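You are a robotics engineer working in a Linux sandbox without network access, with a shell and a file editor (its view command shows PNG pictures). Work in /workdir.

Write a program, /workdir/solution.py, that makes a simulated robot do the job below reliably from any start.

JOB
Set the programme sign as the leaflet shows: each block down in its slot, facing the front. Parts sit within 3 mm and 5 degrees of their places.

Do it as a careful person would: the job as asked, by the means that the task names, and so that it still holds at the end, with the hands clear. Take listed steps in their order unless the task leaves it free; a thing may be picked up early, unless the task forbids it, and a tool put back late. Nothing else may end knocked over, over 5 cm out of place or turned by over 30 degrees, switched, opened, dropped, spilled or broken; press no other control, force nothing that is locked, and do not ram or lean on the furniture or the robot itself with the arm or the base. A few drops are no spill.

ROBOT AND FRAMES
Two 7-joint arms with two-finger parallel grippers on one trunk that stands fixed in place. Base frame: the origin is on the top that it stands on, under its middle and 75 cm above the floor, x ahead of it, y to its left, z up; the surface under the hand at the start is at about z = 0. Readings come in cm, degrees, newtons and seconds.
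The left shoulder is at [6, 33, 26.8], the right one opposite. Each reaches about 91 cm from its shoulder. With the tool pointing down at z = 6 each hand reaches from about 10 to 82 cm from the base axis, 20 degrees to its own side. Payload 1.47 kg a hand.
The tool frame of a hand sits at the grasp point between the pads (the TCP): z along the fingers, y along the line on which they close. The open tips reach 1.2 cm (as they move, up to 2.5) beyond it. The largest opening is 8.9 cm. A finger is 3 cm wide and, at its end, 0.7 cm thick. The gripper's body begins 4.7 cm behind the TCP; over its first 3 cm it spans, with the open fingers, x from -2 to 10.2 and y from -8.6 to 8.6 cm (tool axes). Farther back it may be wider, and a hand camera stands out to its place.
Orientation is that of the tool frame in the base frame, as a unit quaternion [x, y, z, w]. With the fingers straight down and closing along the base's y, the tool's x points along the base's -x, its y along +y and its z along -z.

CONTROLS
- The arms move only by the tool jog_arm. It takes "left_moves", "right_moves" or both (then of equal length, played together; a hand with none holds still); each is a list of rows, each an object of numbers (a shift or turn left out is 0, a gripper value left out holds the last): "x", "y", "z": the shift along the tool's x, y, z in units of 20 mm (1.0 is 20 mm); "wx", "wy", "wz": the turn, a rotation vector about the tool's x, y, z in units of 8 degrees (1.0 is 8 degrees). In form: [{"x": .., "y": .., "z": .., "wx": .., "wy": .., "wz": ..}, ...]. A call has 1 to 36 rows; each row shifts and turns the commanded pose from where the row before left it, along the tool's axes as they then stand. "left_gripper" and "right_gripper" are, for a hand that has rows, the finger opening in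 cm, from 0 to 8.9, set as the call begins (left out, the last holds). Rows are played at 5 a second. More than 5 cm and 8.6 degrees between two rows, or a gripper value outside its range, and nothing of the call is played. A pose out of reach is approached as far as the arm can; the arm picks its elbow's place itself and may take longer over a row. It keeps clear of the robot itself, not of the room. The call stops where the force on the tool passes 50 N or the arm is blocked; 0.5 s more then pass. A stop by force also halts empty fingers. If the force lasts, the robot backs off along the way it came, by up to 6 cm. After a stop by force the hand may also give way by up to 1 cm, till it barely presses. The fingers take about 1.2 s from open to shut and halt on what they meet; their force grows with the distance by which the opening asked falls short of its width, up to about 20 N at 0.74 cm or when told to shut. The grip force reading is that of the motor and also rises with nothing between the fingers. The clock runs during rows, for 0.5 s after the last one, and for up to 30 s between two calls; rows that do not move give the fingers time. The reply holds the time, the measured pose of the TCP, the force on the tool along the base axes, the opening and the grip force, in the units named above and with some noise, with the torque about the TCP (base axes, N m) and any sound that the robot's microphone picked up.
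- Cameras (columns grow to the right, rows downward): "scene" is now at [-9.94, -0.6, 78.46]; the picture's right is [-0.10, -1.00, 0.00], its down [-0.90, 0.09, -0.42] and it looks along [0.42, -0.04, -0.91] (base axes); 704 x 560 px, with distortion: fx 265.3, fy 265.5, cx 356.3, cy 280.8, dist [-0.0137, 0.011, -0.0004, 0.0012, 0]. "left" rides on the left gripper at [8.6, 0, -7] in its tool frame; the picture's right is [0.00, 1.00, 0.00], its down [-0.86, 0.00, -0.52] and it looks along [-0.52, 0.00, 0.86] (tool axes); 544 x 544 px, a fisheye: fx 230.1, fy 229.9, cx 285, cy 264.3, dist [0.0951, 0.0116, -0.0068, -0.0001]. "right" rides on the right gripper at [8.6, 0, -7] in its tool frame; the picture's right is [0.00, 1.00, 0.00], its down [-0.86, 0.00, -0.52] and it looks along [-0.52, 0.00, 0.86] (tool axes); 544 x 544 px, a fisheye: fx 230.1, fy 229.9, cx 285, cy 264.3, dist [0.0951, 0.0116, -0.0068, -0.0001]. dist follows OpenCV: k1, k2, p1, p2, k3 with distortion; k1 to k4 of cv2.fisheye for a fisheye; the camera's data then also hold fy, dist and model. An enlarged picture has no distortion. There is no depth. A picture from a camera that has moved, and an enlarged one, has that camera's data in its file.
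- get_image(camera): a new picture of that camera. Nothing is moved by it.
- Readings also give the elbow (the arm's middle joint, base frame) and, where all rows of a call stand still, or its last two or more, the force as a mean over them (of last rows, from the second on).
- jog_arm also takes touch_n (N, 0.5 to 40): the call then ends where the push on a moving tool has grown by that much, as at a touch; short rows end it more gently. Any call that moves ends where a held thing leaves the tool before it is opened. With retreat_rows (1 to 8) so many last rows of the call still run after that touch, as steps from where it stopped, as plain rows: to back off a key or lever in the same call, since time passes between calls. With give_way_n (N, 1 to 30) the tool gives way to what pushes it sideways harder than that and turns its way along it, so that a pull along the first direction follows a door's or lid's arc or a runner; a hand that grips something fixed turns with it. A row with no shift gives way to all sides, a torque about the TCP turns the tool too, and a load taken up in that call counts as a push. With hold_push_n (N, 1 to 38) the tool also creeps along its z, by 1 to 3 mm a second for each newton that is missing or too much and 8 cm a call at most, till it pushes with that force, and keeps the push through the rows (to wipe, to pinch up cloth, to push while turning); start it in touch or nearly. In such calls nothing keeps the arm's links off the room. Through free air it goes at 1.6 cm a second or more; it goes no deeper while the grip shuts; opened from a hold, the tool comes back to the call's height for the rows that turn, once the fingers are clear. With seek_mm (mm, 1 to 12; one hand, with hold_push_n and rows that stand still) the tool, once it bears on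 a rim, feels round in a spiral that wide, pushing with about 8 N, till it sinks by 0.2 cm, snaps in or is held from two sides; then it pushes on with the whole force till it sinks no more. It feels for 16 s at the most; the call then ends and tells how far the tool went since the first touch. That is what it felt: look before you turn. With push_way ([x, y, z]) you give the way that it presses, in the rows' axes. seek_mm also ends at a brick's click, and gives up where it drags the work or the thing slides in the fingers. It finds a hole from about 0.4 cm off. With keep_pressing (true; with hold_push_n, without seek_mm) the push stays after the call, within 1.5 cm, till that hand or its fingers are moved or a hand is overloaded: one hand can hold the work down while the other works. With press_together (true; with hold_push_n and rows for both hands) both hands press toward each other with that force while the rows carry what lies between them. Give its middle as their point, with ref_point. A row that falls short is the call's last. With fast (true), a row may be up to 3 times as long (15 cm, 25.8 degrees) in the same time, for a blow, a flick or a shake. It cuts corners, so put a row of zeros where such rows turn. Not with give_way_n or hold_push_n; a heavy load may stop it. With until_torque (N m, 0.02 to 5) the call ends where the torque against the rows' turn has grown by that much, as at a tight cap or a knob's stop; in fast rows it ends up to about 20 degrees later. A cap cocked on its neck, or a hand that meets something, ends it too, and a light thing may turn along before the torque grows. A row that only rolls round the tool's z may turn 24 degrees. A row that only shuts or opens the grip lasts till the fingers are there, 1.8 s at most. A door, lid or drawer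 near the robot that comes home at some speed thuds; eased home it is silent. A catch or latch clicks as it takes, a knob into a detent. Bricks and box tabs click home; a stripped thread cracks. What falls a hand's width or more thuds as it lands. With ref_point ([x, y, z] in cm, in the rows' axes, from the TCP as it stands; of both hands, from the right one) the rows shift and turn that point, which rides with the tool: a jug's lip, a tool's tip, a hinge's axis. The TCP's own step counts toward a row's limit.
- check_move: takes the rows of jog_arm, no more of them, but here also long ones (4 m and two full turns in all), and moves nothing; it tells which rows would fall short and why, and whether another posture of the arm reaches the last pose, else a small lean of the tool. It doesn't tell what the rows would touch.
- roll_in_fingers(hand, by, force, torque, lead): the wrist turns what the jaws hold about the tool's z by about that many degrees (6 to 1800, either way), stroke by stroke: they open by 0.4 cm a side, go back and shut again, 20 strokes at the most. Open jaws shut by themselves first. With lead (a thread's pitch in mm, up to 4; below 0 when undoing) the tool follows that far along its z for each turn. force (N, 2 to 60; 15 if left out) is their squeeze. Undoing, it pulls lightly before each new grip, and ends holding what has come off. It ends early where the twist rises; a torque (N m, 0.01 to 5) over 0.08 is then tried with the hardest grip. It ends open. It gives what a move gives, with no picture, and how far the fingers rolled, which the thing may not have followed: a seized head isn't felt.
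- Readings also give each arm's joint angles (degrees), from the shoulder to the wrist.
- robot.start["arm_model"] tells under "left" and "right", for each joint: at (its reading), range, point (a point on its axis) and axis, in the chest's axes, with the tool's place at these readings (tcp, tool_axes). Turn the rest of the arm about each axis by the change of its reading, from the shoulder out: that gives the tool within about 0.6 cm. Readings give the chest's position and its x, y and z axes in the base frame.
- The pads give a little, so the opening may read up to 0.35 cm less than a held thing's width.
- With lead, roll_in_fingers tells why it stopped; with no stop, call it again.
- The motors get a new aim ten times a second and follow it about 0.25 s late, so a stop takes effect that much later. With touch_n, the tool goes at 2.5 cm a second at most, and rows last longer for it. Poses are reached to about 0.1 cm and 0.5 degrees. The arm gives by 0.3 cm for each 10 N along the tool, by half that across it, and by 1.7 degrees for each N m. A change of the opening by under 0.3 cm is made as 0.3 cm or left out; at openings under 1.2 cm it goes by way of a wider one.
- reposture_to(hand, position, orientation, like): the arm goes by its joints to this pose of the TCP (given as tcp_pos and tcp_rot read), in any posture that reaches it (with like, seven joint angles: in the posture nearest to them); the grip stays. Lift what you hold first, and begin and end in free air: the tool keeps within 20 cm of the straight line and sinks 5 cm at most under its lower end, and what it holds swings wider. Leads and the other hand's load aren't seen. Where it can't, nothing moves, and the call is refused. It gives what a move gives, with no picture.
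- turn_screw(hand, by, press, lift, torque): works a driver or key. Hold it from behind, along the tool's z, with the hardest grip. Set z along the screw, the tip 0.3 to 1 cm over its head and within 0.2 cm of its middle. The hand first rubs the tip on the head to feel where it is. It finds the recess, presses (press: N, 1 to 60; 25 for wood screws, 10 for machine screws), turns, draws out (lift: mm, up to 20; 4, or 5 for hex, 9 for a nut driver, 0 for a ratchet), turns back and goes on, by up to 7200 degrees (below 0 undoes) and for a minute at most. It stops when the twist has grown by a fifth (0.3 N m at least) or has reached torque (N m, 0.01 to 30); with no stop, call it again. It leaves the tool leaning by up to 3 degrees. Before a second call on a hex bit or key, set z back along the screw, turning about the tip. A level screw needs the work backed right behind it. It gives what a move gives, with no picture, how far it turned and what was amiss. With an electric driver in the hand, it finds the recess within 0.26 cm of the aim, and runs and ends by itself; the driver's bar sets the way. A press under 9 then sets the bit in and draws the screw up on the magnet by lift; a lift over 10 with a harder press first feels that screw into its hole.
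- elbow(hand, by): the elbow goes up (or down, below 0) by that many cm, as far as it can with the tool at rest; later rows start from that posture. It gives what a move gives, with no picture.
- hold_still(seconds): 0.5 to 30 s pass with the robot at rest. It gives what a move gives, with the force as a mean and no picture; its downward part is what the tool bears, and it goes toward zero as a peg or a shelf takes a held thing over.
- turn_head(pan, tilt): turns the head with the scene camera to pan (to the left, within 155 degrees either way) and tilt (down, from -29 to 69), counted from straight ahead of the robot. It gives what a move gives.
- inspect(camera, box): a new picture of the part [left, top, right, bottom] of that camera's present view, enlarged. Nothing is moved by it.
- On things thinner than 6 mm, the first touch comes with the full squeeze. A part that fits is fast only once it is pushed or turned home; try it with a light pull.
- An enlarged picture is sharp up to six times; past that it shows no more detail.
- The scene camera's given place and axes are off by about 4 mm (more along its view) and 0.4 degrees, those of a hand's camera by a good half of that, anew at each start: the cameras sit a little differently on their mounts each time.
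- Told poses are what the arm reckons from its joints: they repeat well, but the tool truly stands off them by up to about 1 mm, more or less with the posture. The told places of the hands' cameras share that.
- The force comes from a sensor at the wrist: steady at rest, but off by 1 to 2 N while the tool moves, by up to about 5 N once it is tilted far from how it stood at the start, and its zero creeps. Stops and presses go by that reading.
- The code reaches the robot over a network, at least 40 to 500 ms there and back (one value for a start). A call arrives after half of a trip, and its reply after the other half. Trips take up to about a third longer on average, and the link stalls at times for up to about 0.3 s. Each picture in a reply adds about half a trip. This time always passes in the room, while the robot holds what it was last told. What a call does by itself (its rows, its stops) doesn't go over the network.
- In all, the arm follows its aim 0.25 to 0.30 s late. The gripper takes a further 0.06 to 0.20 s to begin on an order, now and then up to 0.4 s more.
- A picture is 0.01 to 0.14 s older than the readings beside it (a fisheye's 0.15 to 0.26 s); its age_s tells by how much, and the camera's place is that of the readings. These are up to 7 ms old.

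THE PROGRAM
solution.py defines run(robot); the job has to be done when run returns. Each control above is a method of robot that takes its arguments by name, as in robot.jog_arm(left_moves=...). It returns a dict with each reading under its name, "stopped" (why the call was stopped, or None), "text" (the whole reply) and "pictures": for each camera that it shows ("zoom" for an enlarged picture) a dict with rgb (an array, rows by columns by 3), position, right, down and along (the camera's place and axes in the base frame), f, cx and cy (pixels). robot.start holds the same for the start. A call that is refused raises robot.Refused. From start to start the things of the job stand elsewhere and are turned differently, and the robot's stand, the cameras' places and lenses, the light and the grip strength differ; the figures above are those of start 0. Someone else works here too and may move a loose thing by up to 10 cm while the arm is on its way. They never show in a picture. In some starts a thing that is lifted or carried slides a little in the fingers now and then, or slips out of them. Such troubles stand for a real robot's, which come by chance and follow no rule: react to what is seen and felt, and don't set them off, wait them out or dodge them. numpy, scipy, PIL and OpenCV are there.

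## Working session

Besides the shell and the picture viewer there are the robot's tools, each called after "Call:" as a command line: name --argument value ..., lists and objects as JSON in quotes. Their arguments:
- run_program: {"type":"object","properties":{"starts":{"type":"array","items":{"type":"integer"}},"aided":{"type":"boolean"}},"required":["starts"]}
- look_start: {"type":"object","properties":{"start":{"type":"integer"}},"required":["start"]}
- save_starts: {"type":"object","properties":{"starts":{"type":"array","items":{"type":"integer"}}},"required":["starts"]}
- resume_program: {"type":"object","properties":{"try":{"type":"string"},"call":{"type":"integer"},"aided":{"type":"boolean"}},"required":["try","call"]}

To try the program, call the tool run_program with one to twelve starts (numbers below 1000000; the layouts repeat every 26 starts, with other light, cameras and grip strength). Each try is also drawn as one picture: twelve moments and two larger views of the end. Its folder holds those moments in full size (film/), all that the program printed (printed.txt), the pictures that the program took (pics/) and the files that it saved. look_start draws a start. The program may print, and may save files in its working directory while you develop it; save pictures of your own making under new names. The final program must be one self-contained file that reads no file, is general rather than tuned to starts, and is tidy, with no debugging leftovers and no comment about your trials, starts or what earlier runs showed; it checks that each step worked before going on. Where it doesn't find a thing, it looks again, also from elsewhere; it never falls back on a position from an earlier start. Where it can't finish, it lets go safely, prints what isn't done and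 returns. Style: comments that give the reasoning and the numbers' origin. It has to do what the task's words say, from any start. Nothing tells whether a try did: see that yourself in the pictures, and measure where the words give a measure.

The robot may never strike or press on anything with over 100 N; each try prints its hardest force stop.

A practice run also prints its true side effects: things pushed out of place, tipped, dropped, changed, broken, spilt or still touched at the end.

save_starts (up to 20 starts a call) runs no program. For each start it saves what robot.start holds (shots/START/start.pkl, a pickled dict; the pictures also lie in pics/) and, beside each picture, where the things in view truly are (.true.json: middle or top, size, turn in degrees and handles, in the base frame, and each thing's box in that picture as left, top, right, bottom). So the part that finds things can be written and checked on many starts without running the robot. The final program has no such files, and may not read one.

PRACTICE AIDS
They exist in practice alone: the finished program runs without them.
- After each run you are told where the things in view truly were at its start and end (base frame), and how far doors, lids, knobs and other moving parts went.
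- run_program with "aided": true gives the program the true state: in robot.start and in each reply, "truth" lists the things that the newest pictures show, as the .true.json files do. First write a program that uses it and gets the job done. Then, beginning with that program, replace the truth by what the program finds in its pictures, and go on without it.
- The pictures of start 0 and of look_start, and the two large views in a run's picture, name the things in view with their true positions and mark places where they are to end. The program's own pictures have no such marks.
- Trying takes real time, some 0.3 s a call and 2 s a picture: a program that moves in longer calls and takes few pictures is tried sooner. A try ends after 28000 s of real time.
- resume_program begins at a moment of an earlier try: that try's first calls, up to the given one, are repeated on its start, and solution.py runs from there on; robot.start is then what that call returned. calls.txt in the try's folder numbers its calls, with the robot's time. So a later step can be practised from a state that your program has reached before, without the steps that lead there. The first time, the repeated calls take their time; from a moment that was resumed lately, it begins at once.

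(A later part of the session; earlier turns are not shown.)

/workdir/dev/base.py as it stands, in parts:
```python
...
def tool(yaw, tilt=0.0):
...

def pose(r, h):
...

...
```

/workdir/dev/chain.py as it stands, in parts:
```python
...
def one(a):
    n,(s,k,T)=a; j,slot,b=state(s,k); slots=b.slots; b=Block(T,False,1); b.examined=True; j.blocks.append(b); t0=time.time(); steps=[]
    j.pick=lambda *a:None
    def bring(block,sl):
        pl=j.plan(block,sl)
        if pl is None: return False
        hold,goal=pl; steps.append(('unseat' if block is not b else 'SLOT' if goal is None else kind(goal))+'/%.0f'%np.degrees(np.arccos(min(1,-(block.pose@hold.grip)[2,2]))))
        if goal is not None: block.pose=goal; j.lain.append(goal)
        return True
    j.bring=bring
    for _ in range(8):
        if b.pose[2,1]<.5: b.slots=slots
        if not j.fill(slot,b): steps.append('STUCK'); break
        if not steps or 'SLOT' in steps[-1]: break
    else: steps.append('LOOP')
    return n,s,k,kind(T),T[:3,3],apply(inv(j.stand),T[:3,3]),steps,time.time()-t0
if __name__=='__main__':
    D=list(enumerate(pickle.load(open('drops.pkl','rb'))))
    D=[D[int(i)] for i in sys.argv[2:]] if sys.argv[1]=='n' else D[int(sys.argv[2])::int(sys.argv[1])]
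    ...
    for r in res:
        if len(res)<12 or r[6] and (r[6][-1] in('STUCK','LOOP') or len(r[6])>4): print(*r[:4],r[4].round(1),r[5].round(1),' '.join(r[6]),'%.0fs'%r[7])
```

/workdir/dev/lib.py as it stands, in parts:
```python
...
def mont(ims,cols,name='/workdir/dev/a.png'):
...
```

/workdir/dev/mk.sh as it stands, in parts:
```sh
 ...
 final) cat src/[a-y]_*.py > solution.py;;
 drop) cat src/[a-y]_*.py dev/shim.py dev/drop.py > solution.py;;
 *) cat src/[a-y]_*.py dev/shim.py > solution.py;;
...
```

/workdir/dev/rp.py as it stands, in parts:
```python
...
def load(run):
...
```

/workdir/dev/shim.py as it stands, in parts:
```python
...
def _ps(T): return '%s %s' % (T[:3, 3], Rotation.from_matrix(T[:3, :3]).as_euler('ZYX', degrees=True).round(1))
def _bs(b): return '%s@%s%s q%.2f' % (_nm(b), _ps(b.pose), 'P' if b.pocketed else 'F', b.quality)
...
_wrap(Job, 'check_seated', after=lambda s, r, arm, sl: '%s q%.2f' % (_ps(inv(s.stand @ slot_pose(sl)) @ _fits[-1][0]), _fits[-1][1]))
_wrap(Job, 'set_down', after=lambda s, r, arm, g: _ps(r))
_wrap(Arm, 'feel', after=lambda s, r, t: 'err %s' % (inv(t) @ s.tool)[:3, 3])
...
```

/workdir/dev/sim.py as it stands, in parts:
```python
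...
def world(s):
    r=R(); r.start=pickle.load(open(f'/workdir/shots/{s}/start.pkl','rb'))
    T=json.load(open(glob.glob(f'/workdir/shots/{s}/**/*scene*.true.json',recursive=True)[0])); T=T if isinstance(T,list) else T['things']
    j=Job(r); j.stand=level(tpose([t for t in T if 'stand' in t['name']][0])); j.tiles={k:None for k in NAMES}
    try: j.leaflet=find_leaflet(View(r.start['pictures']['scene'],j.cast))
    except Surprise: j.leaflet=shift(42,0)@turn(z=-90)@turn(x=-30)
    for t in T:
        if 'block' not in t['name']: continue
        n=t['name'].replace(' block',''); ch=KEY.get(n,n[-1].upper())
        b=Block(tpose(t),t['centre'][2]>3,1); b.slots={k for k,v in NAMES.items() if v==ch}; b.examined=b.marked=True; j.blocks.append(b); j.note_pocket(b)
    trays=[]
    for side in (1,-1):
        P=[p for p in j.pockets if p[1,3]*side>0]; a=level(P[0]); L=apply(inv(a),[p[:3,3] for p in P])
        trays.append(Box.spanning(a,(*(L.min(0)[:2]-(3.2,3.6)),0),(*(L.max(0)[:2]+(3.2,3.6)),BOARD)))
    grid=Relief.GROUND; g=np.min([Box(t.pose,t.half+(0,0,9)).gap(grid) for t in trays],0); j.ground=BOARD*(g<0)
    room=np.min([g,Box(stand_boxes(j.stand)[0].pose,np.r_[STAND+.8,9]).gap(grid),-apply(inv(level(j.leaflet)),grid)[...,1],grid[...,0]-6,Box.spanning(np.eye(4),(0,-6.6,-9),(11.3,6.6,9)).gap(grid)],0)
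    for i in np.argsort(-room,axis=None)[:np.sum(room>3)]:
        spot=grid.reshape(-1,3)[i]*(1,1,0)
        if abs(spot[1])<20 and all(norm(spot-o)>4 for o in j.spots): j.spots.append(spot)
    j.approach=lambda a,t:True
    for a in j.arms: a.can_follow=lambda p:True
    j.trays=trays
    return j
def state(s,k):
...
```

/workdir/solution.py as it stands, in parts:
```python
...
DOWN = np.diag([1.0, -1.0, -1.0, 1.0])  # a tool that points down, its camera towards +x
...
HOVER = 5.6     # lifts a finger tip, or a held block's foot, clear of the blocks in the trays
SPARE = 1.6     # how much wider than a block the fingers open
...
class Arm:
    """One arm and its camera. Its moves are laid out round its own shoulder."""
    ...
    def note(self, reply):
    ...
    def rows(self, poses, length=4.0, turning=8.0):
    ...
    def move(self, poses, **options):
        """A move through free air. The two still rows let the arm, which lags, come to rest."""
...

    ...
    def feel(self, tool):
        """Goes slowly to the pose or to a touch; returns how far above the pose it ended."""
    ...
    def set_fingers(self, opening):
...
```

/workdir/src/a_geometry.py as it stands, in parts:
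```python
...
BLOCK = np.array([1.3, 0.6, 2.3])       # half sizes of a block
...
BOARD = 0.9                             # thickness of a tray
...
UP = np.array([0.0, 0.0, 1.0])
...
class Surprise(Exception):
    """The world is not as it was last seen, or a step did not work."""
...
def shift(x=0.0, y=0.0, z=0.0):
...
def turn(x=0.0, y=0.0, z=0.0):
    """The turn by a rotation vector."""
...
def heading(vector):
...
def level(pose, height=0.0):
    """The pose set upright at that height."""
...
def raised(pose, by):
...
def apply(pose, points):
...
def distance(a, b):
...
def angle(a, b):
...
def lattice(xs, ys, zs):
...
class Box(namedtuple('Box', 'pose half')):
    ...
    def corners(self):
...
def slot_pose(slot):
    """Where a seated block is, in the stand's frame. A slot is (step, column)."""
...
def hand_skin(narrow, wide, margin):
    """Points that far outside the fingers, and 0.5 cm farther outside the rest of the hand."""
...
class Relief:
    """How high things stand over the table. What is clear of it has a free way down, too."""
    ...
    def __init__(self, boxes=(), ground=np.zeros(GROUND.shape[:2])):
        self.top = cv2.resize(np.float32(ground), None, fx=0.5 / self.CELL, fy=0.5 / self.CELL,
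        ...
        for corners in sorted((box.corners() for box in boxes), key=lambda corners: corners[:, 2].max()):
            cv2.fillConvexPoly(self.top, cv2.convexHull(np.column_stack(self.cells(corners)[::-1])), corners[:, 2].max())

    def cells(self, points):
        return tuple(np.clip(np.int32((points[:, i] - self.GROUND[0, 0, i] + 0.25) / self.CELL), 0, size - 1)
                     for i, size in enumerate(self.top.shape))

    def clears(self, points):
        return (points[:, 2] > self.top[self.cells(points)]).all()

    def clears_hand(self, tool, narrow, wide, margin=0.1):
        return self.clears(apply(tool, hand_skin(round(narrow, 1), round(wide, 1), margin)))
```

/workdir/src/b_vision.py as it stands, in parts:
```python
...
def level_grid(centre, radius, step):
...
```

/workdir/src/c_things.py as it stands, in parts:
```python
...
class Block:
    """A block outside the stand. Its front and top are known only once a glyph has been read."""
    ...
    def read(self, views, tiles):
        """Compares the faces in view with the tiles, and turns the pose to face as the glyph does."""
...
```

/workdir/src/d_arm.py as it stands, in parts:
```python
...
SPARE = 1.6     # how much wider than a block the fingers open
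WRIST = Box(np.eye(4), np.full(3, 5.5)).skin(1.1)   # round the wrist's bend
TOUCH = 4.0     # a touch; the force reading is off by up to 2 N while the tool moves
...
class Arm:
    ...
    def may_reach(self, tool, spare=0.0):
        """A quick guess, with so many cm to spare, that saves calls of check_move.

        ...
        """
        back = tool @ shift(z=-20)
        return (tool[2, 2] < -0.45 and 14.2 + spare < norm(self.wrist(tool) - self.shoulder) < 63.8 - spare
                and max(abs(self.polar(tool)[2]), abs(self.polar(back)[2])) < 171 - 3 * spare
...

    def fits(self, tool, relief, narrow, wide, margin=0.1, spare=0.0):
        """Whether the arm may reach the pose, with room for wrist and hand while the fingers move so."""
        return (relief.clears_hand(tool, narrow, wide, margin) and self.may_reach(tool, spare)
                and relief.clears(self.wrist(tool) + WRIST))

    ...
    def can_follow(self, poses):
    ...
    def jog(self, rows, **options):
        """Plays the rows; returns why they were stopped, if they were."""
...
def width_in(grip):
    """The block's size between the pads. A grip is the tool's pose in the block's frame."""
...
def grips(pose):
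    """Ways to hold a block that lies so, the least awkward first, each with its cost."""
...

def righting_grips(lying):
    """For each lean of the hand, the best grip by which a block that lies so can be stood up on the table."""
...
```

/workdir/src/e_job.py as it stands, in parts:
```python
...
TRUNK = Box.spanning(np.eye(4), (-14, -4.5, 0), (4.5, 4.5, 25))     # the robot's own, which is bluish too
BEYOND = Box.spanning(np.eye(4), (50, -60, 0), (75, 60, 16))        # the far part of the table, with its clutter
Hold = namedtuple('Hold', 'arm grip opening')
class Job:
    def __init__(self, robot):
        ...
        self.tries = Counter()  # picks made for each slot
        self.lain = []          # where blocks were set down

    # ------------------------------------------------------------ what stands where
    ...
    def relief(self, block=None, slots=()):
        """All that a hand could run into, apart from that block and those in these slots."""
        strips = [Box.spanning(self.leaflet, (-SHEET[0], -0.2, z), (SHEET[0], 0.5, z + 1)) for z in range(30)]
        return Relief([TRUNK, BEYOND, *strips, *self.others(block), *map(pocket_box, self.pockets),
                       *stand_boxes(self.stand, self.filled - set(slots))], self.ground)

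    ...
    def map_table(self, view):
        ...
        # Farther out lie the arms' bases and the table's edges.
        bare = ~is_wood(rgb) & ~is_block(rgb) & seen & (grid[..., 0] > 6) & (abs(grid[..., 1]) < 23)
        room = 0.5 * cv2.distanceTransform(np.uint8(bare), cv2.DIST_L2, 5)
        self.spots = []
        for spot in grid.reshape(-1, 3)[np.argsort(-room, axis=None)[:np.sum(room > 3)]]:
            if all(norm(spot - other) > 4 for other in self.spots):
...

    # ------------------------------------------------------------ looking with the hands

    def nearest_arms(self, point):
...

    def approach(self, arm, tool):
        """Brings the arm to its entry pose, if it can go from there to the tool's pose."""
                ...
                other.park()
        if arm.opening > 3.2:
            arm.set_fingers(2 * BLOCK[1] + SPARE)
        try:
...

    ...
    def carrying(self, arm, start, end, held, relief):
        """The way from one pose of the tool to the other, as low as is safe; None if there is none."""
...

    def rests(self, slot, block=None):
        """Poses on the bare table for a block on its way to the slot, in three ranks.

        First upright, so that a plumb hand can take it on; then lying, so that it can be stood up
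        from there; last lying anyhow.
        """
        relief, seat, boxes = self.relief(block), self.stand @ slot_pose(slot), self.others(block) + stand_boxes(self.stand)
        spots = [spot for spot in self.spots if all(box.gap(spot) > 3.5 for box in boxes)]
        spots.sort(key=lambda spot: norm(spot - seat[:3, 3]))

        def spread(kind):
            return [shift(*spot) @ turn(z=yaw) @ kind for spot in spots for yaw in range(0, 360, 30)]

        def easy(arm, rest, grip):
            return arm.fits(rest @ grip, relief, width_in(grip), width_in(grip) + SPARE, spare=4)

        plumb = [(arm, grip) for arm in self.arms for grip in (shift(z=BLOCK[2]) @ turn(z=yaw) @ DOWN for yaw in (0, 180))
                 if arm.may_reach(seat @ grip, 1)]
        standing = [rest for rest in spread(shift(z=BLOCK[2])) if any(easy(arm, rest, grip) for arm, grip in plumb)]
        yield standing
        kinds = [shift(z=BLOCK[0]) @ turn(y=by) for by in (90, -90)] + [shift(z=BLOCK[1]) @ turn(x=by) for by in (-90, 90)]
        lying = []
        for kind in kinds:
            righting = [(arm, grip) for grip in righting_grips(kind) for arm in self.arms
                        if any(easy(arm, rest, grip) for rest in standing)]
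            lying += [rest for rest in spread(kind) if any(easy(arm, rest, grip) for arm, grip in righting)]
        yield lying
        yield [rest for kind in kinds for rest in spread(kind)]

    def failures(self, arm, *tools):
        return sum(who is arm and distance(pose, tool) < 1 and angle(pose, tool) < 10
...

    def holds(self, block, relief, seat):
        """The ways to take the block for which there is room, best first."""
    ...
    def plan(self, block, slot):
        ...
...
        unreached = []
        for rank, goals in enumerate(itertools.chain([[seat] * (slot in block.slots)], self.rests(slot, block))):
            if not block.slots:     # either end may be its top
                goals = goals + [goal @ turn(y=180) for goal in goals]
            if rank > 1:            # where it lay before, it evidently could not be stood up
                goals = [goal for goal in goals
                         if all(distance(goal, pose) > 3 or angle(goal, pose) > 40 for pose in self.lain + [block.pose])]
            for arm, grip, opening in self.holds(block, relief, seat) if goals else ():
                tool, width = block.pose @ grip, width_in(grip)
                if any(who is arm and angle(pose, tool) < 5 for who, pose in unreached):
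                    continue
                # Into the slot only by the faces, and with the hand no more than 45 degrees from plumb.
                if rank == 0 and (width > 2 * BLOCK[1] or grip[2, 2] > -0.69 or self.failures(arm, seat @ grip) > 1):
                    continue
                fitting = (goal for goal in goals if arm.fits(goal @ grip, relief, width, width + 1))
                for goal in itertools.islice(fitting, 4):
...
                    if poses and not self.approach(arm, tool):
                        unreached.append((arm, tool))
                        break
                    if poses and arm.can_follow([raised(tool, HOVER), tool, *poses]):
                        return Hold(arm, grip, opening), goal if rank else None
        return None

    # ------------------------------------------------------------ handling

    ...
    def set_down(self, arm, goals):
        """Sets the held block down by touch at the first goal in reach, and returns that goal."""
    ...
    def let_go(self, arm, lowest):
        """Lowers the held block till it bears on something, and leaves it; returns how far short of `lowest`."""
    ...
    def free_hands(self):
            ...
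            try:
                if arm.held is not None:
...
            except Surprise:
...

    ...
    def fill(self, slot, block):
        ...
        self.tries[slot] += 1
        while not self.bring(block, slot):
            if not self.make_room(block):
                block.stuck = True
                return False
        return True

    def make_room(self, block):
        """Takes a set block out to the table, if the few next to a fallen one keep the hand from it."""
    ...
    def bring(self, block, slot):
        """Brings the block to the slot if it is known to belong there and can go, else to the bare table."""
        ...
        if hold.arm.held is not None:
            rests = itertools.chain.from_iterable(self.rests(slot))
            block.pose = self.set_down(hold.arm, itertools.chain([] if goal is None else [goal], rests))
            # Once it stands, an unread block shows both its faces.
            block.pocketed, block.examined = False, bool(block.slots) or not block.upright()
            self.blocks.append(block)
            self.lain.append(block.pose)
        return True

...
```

```bash
cd /workdir && python3 - <<'E'
def rep(a,b,n=1):
    global s
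    assert s.count(a)==n,(a,s.count(a)); s=s.replace(a,b)
p='src/a_geometry.py'; s=open(p).read()
rep('''        return tuple(np.clip(np.int32((points[:, i] - self.GROUND[0, 0, i] + 0.25) / self.CELL), 0, size - 1)
                     for i, size in enumerate(self.top.shape))

    def clears(self, points):
        return (points[:, 2] > self.top[self.cells(points)]).all()

    def clears_hand(self, tool, narrow, wide, margin=0.1):
        return self.clears(apply(tool, hand_skin(round(narrow, 1), round(wide, 1), margin)))
''','''        return np.int32((points[:, :2] - self.GROUND[0, 0, :2] + 0.25) / self.CELL)

    def clears(self, points):
        cells = np.ravel_multi_index(self.cells(points).T, self.top.shape, mode='clip')
        return (points[:, 2] > self.top.take(cells)).all()

    def clears_hand(self, tool, narrow, wide, margin=0.1):
        skin = hand_skin(round(narrow, 1), round(wide, 1), margin)
        return all(self.clears(apply(tool, skin[::step])) for step in (23, 1))  # a sample first, for speed
''')
rep("cv2.convexHull(np.column_stack(self.cells(corners)[::-1]))","cv2.convexHull(self.cells(corners)[:, ::-1])")
open(p,'w').write(s)
p='src/d_arm.py'; s=open(p).read()
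rep("        return (relief.clears_hand(tool, narrow, wide, margin) and self.may_reach(tool, spare)","        return (tool[2, 2] < -0.45 and relief.clears_hand(tool, narrow, wide, margin) and self.may_reach(tool, spare)")
rep("        return (tool[2, 2] < -0.45 and 14.2 + spare","        return (14.2 + spare")
open(p,'w').write(s)
E
cd dev; export OMP_NUM_THREADS=1 OPENBLAS_NUM_THREADS=1; time python3 chain.py 3 0
```

```text
94 len [(1, 16), (2, 23), (3, 41), (4, 10), (5, 2), (9, 2)] time 2.3 max 10.2
12 1 5 FD [ 15.2 -17.2   0.6] [18.9 -5.4  0.6] STUCK 2s
78 6 8 FD [12.  -3.3  0.6] [-9.   8.8  0.6] STUCK 1s
87 7 11 FU [21.2 34.6  1.5] [-25.2   0.3   1.5] FU/0 FU/0 FU/0 FU/0 FU/0 FU/0 FU/15 FU/15 LOOP 8s
90 7 13 FD [ 27.3 -14.1   1.5] [23.5  6.4  1.5] STUCK 1s
96 8 6 FD~34 [ 30.5 -22.5   2.1] [ 19.3 -16.8   2.1] STUCK 1s
156 13 6 FU~18 [ 19.1 -23.9   1.3] [18.6 -1.4  1.3] FU/0 FU/0 FU/0 FU/0 FU/0 FU/0 FU/0 FU/0 LOOP 10s
195 17 6 FD [ 9.2 -2.7  0.6] [12.4 -9.7  0.6] STUCK 1s
228 21 6 FD [ 25.4 -24.2   0.6] [5.8 8.6 0.6] FD/30 DOWN/30 FD/30 up/45 SLOT/0 5s
237 22 9 side [19.2 -4.9  4.1] [ 4.6 -0.8  4.1] unseat/30 unseat/15 side/0 up/45 SLOT/0 9s
252 23 8 side [7.5 4.2 1.3] [-16.3   7.    1.3] STUCK 2s
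real	1m53.525s
user	3m43.942s
sys	0m0.612s
```

```bash
cd /workdir/dev && cat > q4.py <<'E'
from chain import *
D=pickle.load(open('drops.pkl','rb')); ims=[]
for n in map(int,sys.argv[1:]):
    s,k,T=D[n]; j,slot,b=state(s,k); r=j.relief(); im=cv2.applyColorMap(np.uint8(np.clip(np.sqrt(r.top/12)*255,0,255)),cv2.COLORMAP_VIRIDIS)
    cv2.polylines(im,[cv2.convexHull(r.cells(Box(T,BLOCK).corners())[:,::-1])],True,(0,0,255),2)
    for sp in j.spots: cv2.circle(im,tuple(r.cells(sp[None])[0,::-1].tolist()),5,(255,255,255),-1)
    for y in (33,-33): cv2.circle(im,tuple(r.cells(np.array([[6,y,0]]))[0,::-1].tolist()),65,(255,255,255),3)
    im=cv2.resize(im[160:760,200:1200][::-1,::-1],None,fx=.5,fy=.5,interpolation=cv2.INTER_AREA); cv2.putText(im,str(n),(5,20),0,.7,(0,0,255),2); ims.append(im)
mont(ims,2)
E
python3 q4.py 12 78 87 90 96 156 195 252
```

```text
(no output)
```

View /workdir/dev/a.png

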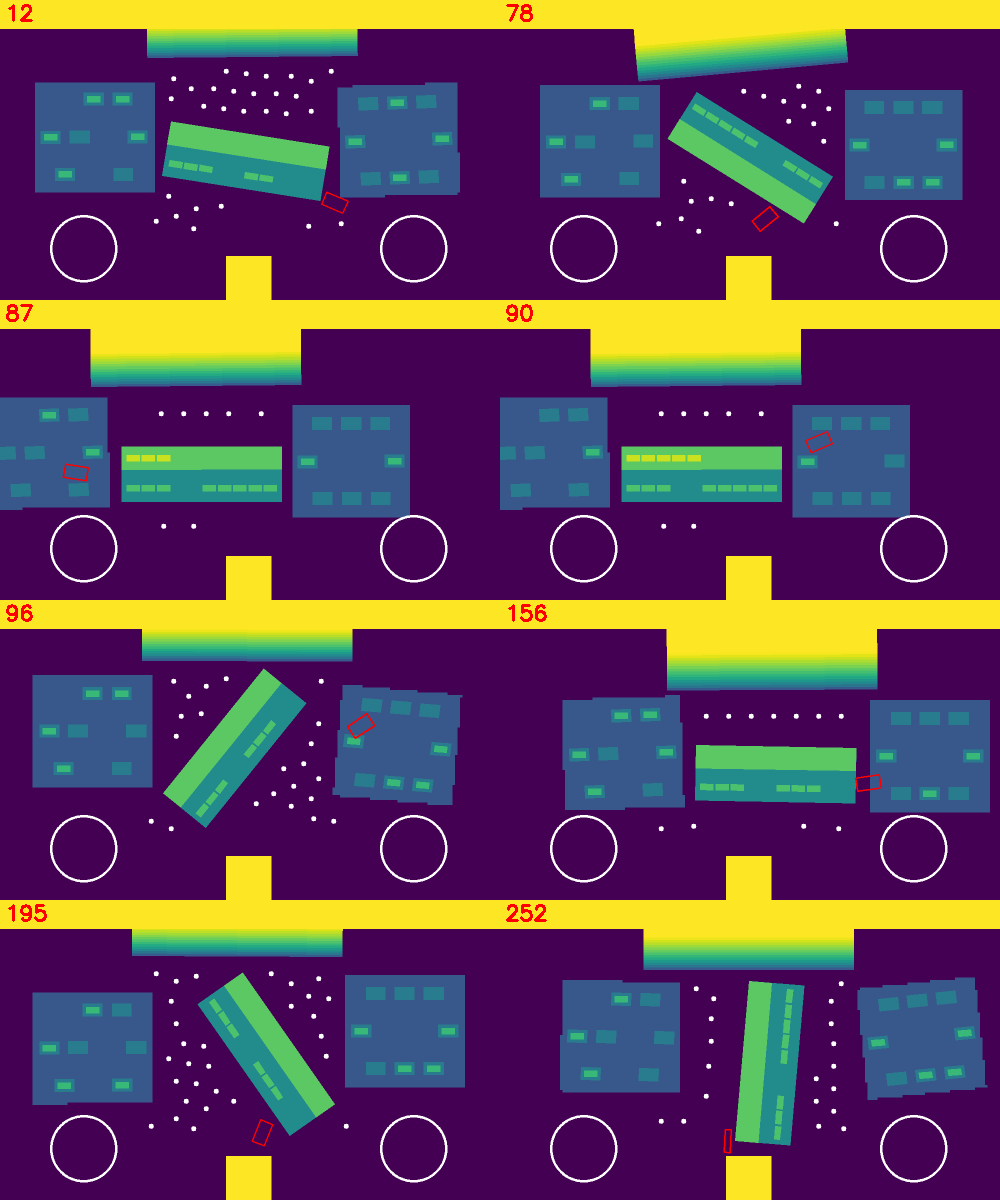

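```bash
cd /workdir && python3 - <<'E'
def rep(a,b,n=1):
    global s
    assert s.count(a)==n,(a,s.count(a)); s=s.replace(a,b)
def between(a,b,new):
    global s
    i=s.index(a); j=s.index(b,i) if b else len(s); s=s[:i]+new+s[j:]
p='src/e_job.py'; s=open(p).read()
between("        self.spots = []\n        for spot in grid.reshape","    # ------------------------------------------------------------ looking with",'''        self.spots = grid[::3, ::3][room[::3, ::3] > 3]

''')
rep("(grid[..., 0] > 6)","(grid[..., 0] > 3)")
between("    def rests(self, slot, block=None):","    def failures(",'''    def rests(self, slot, block=None):
        """Poses on the bare table for a block on its way to the slot, as lists of one kind each, in three ranks.

        First upright, so that a plumb hand can take it on; then lying, so that it can be stood up
        from there; last lying anyhow. A block is not laid where one lay before and could not be stood up.
        """
        relief, seat = self.relief(block), self.stand @ slot_pose(slot)
        round_it = lattice(np.linspace(-2.4, 2.4, 9), np.linspace(-2.4, 2.4, 9), 0.1).reshape(-1, 3)
        spots = sorted((spot for spot in self.spots if relief.clears(spot + round_it)),
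                       key=lambda spot: norm(spot - seat[:3, 3]))
        yaws = [turn(z=heading(seat[:3, 0]) + yaw) for yaw in range(0, 360, 15)]
        places = [shift(*spot) @ yaw for spot in spots for yaw in yaws]

        def easy(arm, rest, grip):
            return arm.fits(rest @ grip, relief, width_in(grip), width_in(grip) + SPARE, spare=3)

        plumb = [(arm, grip) for arm in self.arms for grip in PLUMB if arm.may_reach(seat @ grip, 1)]
        standing = [place @ STANDING for place in places if any(easy(arm, place @ STANDING, grip) for arm, grip in plumb)]
        yield [standing]
        fresh = [place for place in places if all(distance(place, level(pose)) > 3 for pose in self.lain)]
        ranked = []
        for kind in LYING:
            righting = [(arm, grip) for grip in righting_grips(kind) for arm in self.arms
                        if any(easy(arm, rest, grip) for rest in standing)]
            ranked.append([place @ kind for place in fresh if any(easy(arm, place @ kind, grip) for arm, grip in righting)])
        yield ranked
        yield [[place @ kind for place in fresh] for kind in LYING]

''')
between("        unreached = []\n","    # ------------------------------------------------------------ handling",'''        unreached = []
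        for rank, kinds in enumerate(itertools.chain([[[seat] * (slot in block.slots)]], self.rests(slot, block))):
            if not block.slots:     # either end may be its top
                kinds = kinds + [[goal @ turn(y=180) for goal in goals] for goals in kinds]
            for hold, goals in itertools.product(self.holds(block, relief, seat), filter(None, kinds)) if any(kinds) else ():
                arm, grip, width = hold.arm, hold.grip, width_in(hold.grip)
                tool = block.pose @ grip
                if any(who is arm and angle(pose, tool) < 5 for who, pose in unreached):
                    continue
                # Into the slot only by the faces, and with the hand no more than 45 degrees from plumb.
                if rank == 0 and (width > 2 * BLOCK[1] or grip[2, 2] > -0.69 or self.failures(arm, seat @ grip) > 1):
                    continue
                for goal in itertools.islice(arm.fitting(goals, grip, relief), 0, 40, 13):
                    poses = self.carrying(arm, tool, goal @ grip, inv(grip), relief)
                    if poses and not self.approach(arm, tool):
                        unreached.append((arm, tool))
                        break
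                    if poses and arm.can_follow([raised(tool, HOVER), tool, *poses]):
                        return hold, goal if rank else None
        return None

''')
open(p,'w').write(s)
E
sed -n '/    def set_down/,/    def let_go/p' src/e_job.py
```

```text
    def set_down(self, arm, goals):
        """Sets the held block down by touch at the first goal in reach, and returns that goal."""
        relief, grip = self.relief(), inv(arm.held)
        for goal in goals:
            tool = goal @ grip
            way = (arm.fits(tool, relief, arm.opening, arm.opening + 1, margin=0.03, spare=-1)
                   and self.carrying(arm, arm.tool, tool, arm.held, relief))
            if way and arm.can_follow(way):
                arm.move(way[:-1] + [raised(tool, 2.5)])
                if abs(self.let_go(arm, raised(tool, -1.0)) - 1.0) > 0.4:
                    raise Surprise('the block did not come down as it was held')
                return goal
        raise Surprise('there is no place to set the block down')

    def let_go(self, arm, lowest):
```

```bash
cd /workdir && cat src/[a-d]_*.py > solution.py && cat >> solution.py <<'E'

def run(robot):
    np.set_printoptions(precision=2, suppress=True)
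    class R:
        start = dict(robot.start, pictures={k: robot.get_image(camera=k)['pictures'][k] for k in ('left', 'right')})
        def __getattr__(s, k): return getattr(robot, k)
    arm = Arm(R(), 'right')
    def where():
        return [(t['centre'], t['yaw'], t['tilt']) for t in robot.get_image(camera='right')['truth'] if t['name'] == 'letter e block'][0]
    arm.set_fingers(0)
    p = np.array([14.1, -13.4, 1.2])
    for tilt, way, press in ((0, (0, -3, 0), 3), (0, (0, 3, 0), 6), (30, (-2, 0, 0), 3), (30, (2, 0, 0), 2)):
        tool = shift(*p) @ turn(z=60) @ DOWN @ shift(z=-1.5 * np.sin(np.radians(tilt))) @ turn(y=-tilt) @ shift(np.sign(tilt) * 0, 0, -2.5)
        arm.move([raised(tool, 6)]); print('before', where(), arm.opening)
        arm.move([raised(tool, 1.5)])
        print('touch', arm.feel(raised(tool, -0.5)))
        r = robot.jog_arm(right_moves=arm.rows([shift(*way) @ arm.tool], 0.4), hold_push_n=press, push_way=(-arm.tool[2, :3]).tolist()); arm.note(r)
        print(r['stopped'], r['right_wrist_force'], arm.tool[:3, 3] - tool[:3, 3])
        arm.move([raised(arm.tool, 6)]); w = where(); print('after', w); p = np.array([*w[0][:2], 1.2])
E
sed -n 130,135p runs/016_start23/calls.txt | cut -c1-150
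```

```text
130 215.7 s jog_arm
131 217.4 s jog_arm
132 218.9 s jog_arm
133 221.0 s jog_arm
134 222.7 s jog_arm
135 224.1 s reposture_to
```

Call:
resume_program --try "016_start23" --call 132 --aided true

```text
start 23: the program crashed; ended at 244 s after 20 calls; force stops 2, the hardest at 50 N; side effects: none; picture: runs/017_start23/film.png
truly, at the start (base frame, cm): stepped sign stand middle [23.1, -4.2, 3.4], turned -5.0 degrees; letter t block middle [20.8, 20.0, 3.2], turned -91.0 degrees; letter a block middle [20.7, -35.4, 3.2], turned -84.0 degrees; letter l block middle [28.5, 34.3, 3.2], turned -91.0 degrees; letter k block middle [21.0, 31.6, 3.2], turned -91.0 degrees; letter s block middle [35.9, 25.5, 3.2], turned -91.0 degrees; number nine block middle [29.1, -43.2, 3.2], turned -84.0 degrees; colon block middle [21.3, -41.2, 3.2], turned -84.0 degrees; number three block middle [27.2, -25.9, 3.2], turned -84.0 degrees; number zero block middle [35.6, -33.7, 3.2], turned -84.0 degrees; letter t block middle [35.8, 19.7, 3.2], turned -91.0 degrees; letter e block middle [28.4, 28.5, 3.2], turned -91.0 degrees; letter a block middle [20.0, -29.6, 3.2], turned -84.0 degrees; number one block middle [34.9, -28.0, 3.2], turned -84.0 degrees; number one block middle [36.2, -39.5, 3.2], turned -84.0 degrees; colon block middle [28.2, 16.9, 3.2], turned -91.0 degrees
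truly, at the end (base frame, cm): stepped sign stand middle [23.1, -4.2, 3.4], turned -5.0 degrees; letter t block middle [9.1, -5.9, 3.9], turned -5.0 degrees; letter a block middle [20.7, -35.4, 3.2], turned -84.0 degrees; letter l block middle [28.5, 34.3, 3.2], turned -91.0 degrees; letter k block middle [21.0, 31.6, 3.2], turned -91.0 degrees; letter s block middle [35.9, 25.5, 3.2], turned -91.0 degrees; number nine block middle [29.1, -43.2, 3.2], turned -84.0 degrees; colon block middle [21.3, -41.2, 3.2], turned -84.0 degrees; number three block middle [27.2, -25.9, 3.2], turned -84.0 degrees; number zero block middle [35.6, -33.7, 3.2], turned -84.0 degrees; letter t block middle [35.7, 19.7, 3.2], turned -91.0 degrees; letter e block middle [14.2, -13.5, 0.6], turned 180.0 degrees; letter a block middle [20.0, -29.6, 3.2], turned -84.0 degrees; number one block middle [34.9, -28.0, 3.2], turned -84.0 degrees; number one block middle [36.2, -39.5, 3.2], turned -84.0 degrees; colon block middle [28.2, 16.9, 3.2], turned -91.0 degrees
before ([14.1, -13.4, 0.6], 180.0, 90) 0.0
touch 0.43999999999999995
None [-0.5, 1.2, 4.8] [ 0.08 -2.28 -0.08]
after ([14.1, -15.4, 0.6], 180.0, 90)
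before ([14.1, -15.4, 0.6], 180.0, 90) 0.0
touch 0.43999999999999995
stopped in row 7 (right hand): the force on the tool passed its limit at 50 N (the readings are from after the stop); the commanded pose is now the measured one [-1.1, -0.1, 1.3] [ 0.05  1.81 -0.09]
after ([14.2, -13.5, 0.6], 180.0, 90)
before ([14.2, -13.5, 0.6], 180.0, 90) 0.0
Traceback (most recent call last):
  File "solution.py", line 895, in run
    arm.move([raised(tool, 1.5)])
    ~~~~~~~~^^^^^^^^^^^^^^^^^^^^^
  File "solution.py", line 800, in move
    raise Surprise('the %s hand did not get through (%s)' % (self.name, stopped))
<run_path>.Surprise: the right hand did not get through (stopped in row 4 (right hand): the force on the tool passed its limit at 50 N (the readings are from after the stop); the commanded pose is now the measured one)
```

```bash
cd /workdir && python3 - <<'E'
def rep(a,b,n=1):
    global s
    assert s.count(a)==n,(a,s.count(a)); s=s.replace(a,b)
def between(a,b,new):
    global s
    i=s.index(a); j=s.index(b,i) if b else len(s); s=s[:i]+new+s[j:]
p='src/d_arm.py'; s=open(p).read()
between("def righting_grips(lying):",None,'''TABLE = Relief()
STANDING = shift(z=BLOCK[2])
LYING = [shift(z=BLOCK[0]) @ turn(y=by) for by in (90, -90)] + [shift(z=BLOCK[1]) @ turn(x=by) for by in (-90, 90)]
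PLUMB = [shift(z=BLOCK[2]) @ turn(z=yaw) @ DOWN for yaw in (0, 180)]    # the usual grips


def above_table(pose, grip):
    tool = pose @ grip
    return tool[2, 2] < STEEP and TABLE.clears_hand(tool, width_in(grip), width_in(grip) + 1)


def righting_grips(lying):
    """For each lean of the hand, the best grip by which a block that lies so can be stood up."""
    found = {}
    for _, grip in grips(lying):
        if above_table(lying, grip) and above_table(STANDING, grip):
            found.setdefault(tuple(grip[:3, :3].round(1).flat), grip)
    return list(found.values())
''')
rep("        return (tool[2, 2] < -0.45 and relief","        return (tool[2, 2] < STEEP and relief")
rep("WRIST = Box","STEEP = -0.45   # the tool's z is to point down by this much: it leans by little over 60 degrees at most\nWRIST = Box")
open(p,'w').write(s)

p='src/e_job.py'; s=open(p).read()
rep('''        self.spots = grid[::3, ::3][room[::3, ::3] > 3]
''','''        self.spots = [(spot, min(free, 6)) for spot, free in zip(grid[room > 3], room[room > 3])]
''')
rep("        self.lain = []          # where blocks were set down\n","        self.random = np.random.default_rng(0)\n")
rep("            self.lain.append(block.pose)\n","")
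between("    def rests(self, slot, block=None):","    def failures(",'''    def rests(self, slot, block=None):
        """Poses on the bare table for a block on its way to the slot: three ranks of lists of one kind each.

        First upright, so that a plumb hand can take it on; then lying, so that it can be stood up
        from there; last lying anyhow. They are drawn by lot, the roomy ones first, so that a place
        that proves awkward is not chosen again and again.
        """
        relief, seat = self.relief(block), self.stand @ slot_pose(slot)
        lots = self.random.integers(len(self.spots), size=3000) if self.spots else []
        spots = sorted((self.spots[lot] for lot in lots), key=lambda spot: self.random.uniform(0, 2) - spot[1])
        places = [shift(*spot) @ turn(z=self.random.uniform(0, 360)) for spot, _ in spots
                  if relief.clears(level_grid(spot + 0.1 * UP, 2.5, 0.6).reshape(-1, 3))]

        def suited(kind, holds):
            return [place @ kind for place in places
                    if any(arm.fits(place @ kind @ grip, relief, width_in(grip), width_in(grip) + SPARE, spare=3)
                           for arm, grip in holds)]

        standing = suited(STANDING, [(arm, grip) for arm in self.arms for grip in PLUMB if arm.may_reach(seat @ grip, 1)])
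        yield [standing]
        yield [suited(kind, [(arm, grip) for grip in righting_grips(kind) for arm in self.arms
                             if any(self.ways(arm, None, grip, [standing], relief))]) for kind in LYING]
        yield [[place @ kind for place in places] for kind in LYING]

    def ways(self, arm, start, grip, kinds, relief):
        """A few goals of each kind at which the hand, holding the block so, has room; each with the way there."""
        width = width_in(grip)
        for goals in kinds:
            if goals and above_table(goals[0], grip):
                for goal in itertools.islice((goal for goal in goals if arm.fits(goal @ grip, relief, width, width + 1)), 4):
                    way = self.carrying(arm, goal @ grip if start is None else start, goal @ grip, inv(grip), relief)
                    if way:
                        yield goal, way

''')
between("        unreached = []\n","    # ------------------------------------------------------------ handling",'''        unreached = []
        for rank, kinds in enumerate(itertools.chain([[[seat] * (slot in block.slots)]], self.rests(slot, block))):
            if not block.slots:     # either end may be its top
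                kinds = kinds + [[goal @ turn(y=180) for goal in goals] for goals in kinds]
            for arm, grip, opening in self.holds(block, relief, seat) if any(kinds) else ():
                tool = block.pose @ grip
                if any(who is arm and angle(pose, tool) < 5 for who, pose in unreached):
                    continue
                # Into the slot only by the faces, and with the hand no more than 45 degrees from plumb.
                if rank == 0 and (abs(grip[1, 1]) < 0.9 or grip[2, 2] > -0.69 or self.failures(arm, seat @ grip) > 1):
                    continue
                for goal, way in self.ways(arm, tool, grip, kinds, relief):
                    if not self.approach(arm, tool):
                        unreached.append((arm, tool))
                        break
                    if arm.can_follow([raised(tool, HOVER), tool, *way]):
                        return Hold(arm, grip, opening), goal if rank else None
        return None

''')
between("    def set_down(self, arm, goals):","    def let_go(",'''    def set_down(self, arm, slot, planned=None):
        """Sets the held block down by touch, as planned or else wherever it can; returns its pose."""
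        relief, grip = self.relief(), inv(arm.held)
        for kinds in itertools.chain([] if planned is None else [[[planned]]], self.rests(slot)):
            for goal, way in self.ways(arm, arm.tool, grip, kinds, relief):
                if arm.can_follow(way):
                    arm.move(way[:-1] + [raised(way[-1], 2.5)])
                    if abs(self.let_go(arm, raised(way[-1], -1.0)) - 1.0) > 0.4:
                        raise Surprise('the block did not come down as it was held')
                    return goal
        raise Surprise('there is no place to set the block down')

''')
rep("self.set_down(arm, itertools.chain.from_iterable(self.rests(min(self.tiles))))","self.set_down(arm, min(self.tiles))")
rep('''            rests = itertools.chain.from_iterable(self.rests(slot))
            block.pose = self.set_down(hold.arm, itertools.chain([] if goal is None else [goal], rests))
''','''            block.pose = self.set_down(hold.arm, slot, goal)
''')
rep('''        while not self.bring(block, slot):
            if not self.make_room(block):
                block.stuck = True
                return False
        return True
''','''        while not (self.bring(block, slot) or self.drag(block)):
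            if not self.make_room(block):
                block.stuck = True
                return False
        return True

    def drag(self, block):
        """Draws a lying block that the fingers can't get round to where they can, by pressing on it."""
        relief, centre, box = self.relief(block), block.pose[:3, 3], Box(block.pose, BLOCK - 0.15)
        if block.pocketed or np.ptp(box.corners()[:, 2]) > 3.6:     # a standing one would topple
            return False
        top = centre + UP * min(BLOCK / (abs(block.pose[2, :3]) + 1e-6))
        foot = np.array([[*centre[:2], box.corners()[:, 2].min() - BOARD - 0.5]])
        tips = [(arm, shift(*top) @ turn(z=yaw) @ DOWN @ turn(y=lean) @ shift(1.5 * (lean > 0), 0, -2.5))
                for lean in (0, 25, 50) for arm in self.nearest_arms(centre) for yaw in range(0, 360, 15)]
        tips = [(arm, tool) for arm, tool in tips if arm.fits(raised(tool, 0.2), relief, 0, 0)]
        steps = [apply(turn(z=yaw), (length, 0, 0)) for length in (2, 4, 7) for yaw in range(0, 360, 20)]
        # It is not to run into anything, fall farther than off a tray, or come nearer to the table's edge.
        steps = [step for step in steps if not relief.clears(foot + step) and abs(centre + step)[1] < max(abs(centre[1]), 35)
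                 and all(relief.clears(box.skin(0.5) + part * step) for part in np.linspace(0.2, 1, 9))]
        freeing = (step for step in steps
                   if any(self.holds(Block(shift(*step) @ block.pose, False, 0), relief, self.stand)))
        for step in itertools.chain(freeing, self.random.permutation(steps)):
            for arm, tool in tips:
                end = shift(*step) @ tool
                if (all(arm.fits(shift(*part * step + 0.2 * UP) @ tool, relief, 0, 0) for part in (0.33, 0.67, 1))
                        and self.approach(arm, tool) and arm.can_follow([raised(tool, HOVER), tool, end])):
                    arm.move([raised(tool, HOVER), raised(tool, 2.5)], **{arm.name + '_gripper': 0.0})
                    if abs(arm.feel(raised(tool, -1.0)) - 1.0) < 0.7:
                        arm.jog(arm.rows([shift(*step) @ arm.tool], 0.4) + [{'x': 0}] * 2, hold_push_n=3,
                                push_way=(-arm.tool[2, :3]).tolist())
                        block.pose = shift(*step) @ block.pose
                    arm.move([raised(arm.tool, HOVER)])
                    block.examined = False
                    return True
        return False
''')
rep("        if arm.opening > 3.2:\n","        if not 1 < arm.opening < 3.2:\n")
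rep('''        return Relief([TRUNK, BEYOND,''','''        return Relief([Box(TRUNK.pose, TRUNK.half - (1.5, 1.5, 0)), BEYOND,''')
open(p,'w').write(s)
p='dev/sim.py'; s=open(p).read()
between("    for i in np.argsort(-room","    j.approach=",'''    room=np.minimum(room,23-abs(grid[...,1])); j.spots=[(a,min(b,6)) for a,b in zip(grid[room>3],room[room>3])]
''')
rep("grid[...,0]-6,","grid[...,0]-3,")
rep("    for a in j.arms: a.can_follow=lambda p:True\n","    for a in j.arms: a.can_follow=lambda p:True; a.move=a.jog=lambda *a,**k:None; a.feel=lambda t:1.0\n")
open(p,'w').write(s)
p='dev/chain.py'; s=open(p).read()
rep("; j.lain.append(goal)","")
rep("    j.bring=bring\n","""    j.bring=bring; dr=j.drag
    def drag(block):
        p=block.pose; r=dr(block)
        if r: steps.append('drag%.0f'%distance(p,block.pose))
        return r
    j.drag=drag
""")
rep("len(r[6])>4)","len(r[6])>4 or 'drag' in str(r[6]))")
open(p,'w').write(s)
p='dev/shim.py'; s=open(p).read()
rep("after=lambda s, r, arm, g: _ps(r))","after=lambda s, r, *a: _ps(r))\n_wrap(Job, 'drag', after=lambda s, r, b: '%s %s' % (r, _bs(b)))")
open(p,'w').write(s)
E
cd dev; export OMP_NUM_THREADS=1 OPENBLAS_NUM_THREADS=1; time python3 chain.py n 12 78 87 90 96 156 195 252 237
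```

```text
9 len [(2, 1), (3, 2), (4, 3), (5, 2), (6, 1)] time 14.2 max 25.5
12 1 5 FD [ 15.2 -17.2   0.6] [18.9 -5.4  0.6] drag2 FD/0 up/45 SLOT/0 14s
78 6 8 FD [12.  -3.3  0.6] [-9.   8.8  0.6] drag2 FD/0 DOWN/30 FD/30 up/45 SLOT/0 25s
87 7 11 FU [21.2 34.6  1.5] [-25.2   0.3   1.5] FU/0 up/30 SLOT/0 8s
90 7 13 FD [ 27.3 -14.1   1.5] [23.5  6.4  1.5] drag2 FD/15 up/30 SLOT/0 13s
96 8 6 FD~34 [ 30.5 -22.5   2.1] [ 19.3 -16.8   2.1] drag2 side/15 up/30 SLOT/0 15s
156 13 6 FU~18 [ 19.1 -23.9   1.3] [18.6 -1.4  1.3] FU/0 up/30 SLOT/0 7s
195 17 6 FD [ 9.2 -2.7  0.6] [12.4 -9.7  0.6] FD/0 DOWN/30 side/30 up/45 SLOT/0 17s
252 23 8 side [7.5 4.2 1.3] [-16.3   7.    1.3] side/30 SLOT/45 7s
237 22 9 side [19.2 -4.9  4.1] [ 4.6 -0.8  4.1] drag2 drag7 side/15 up/45 SLOT/0 21s
real	1m11.211s
user	2m8.360s
sys	0m0.161s
```

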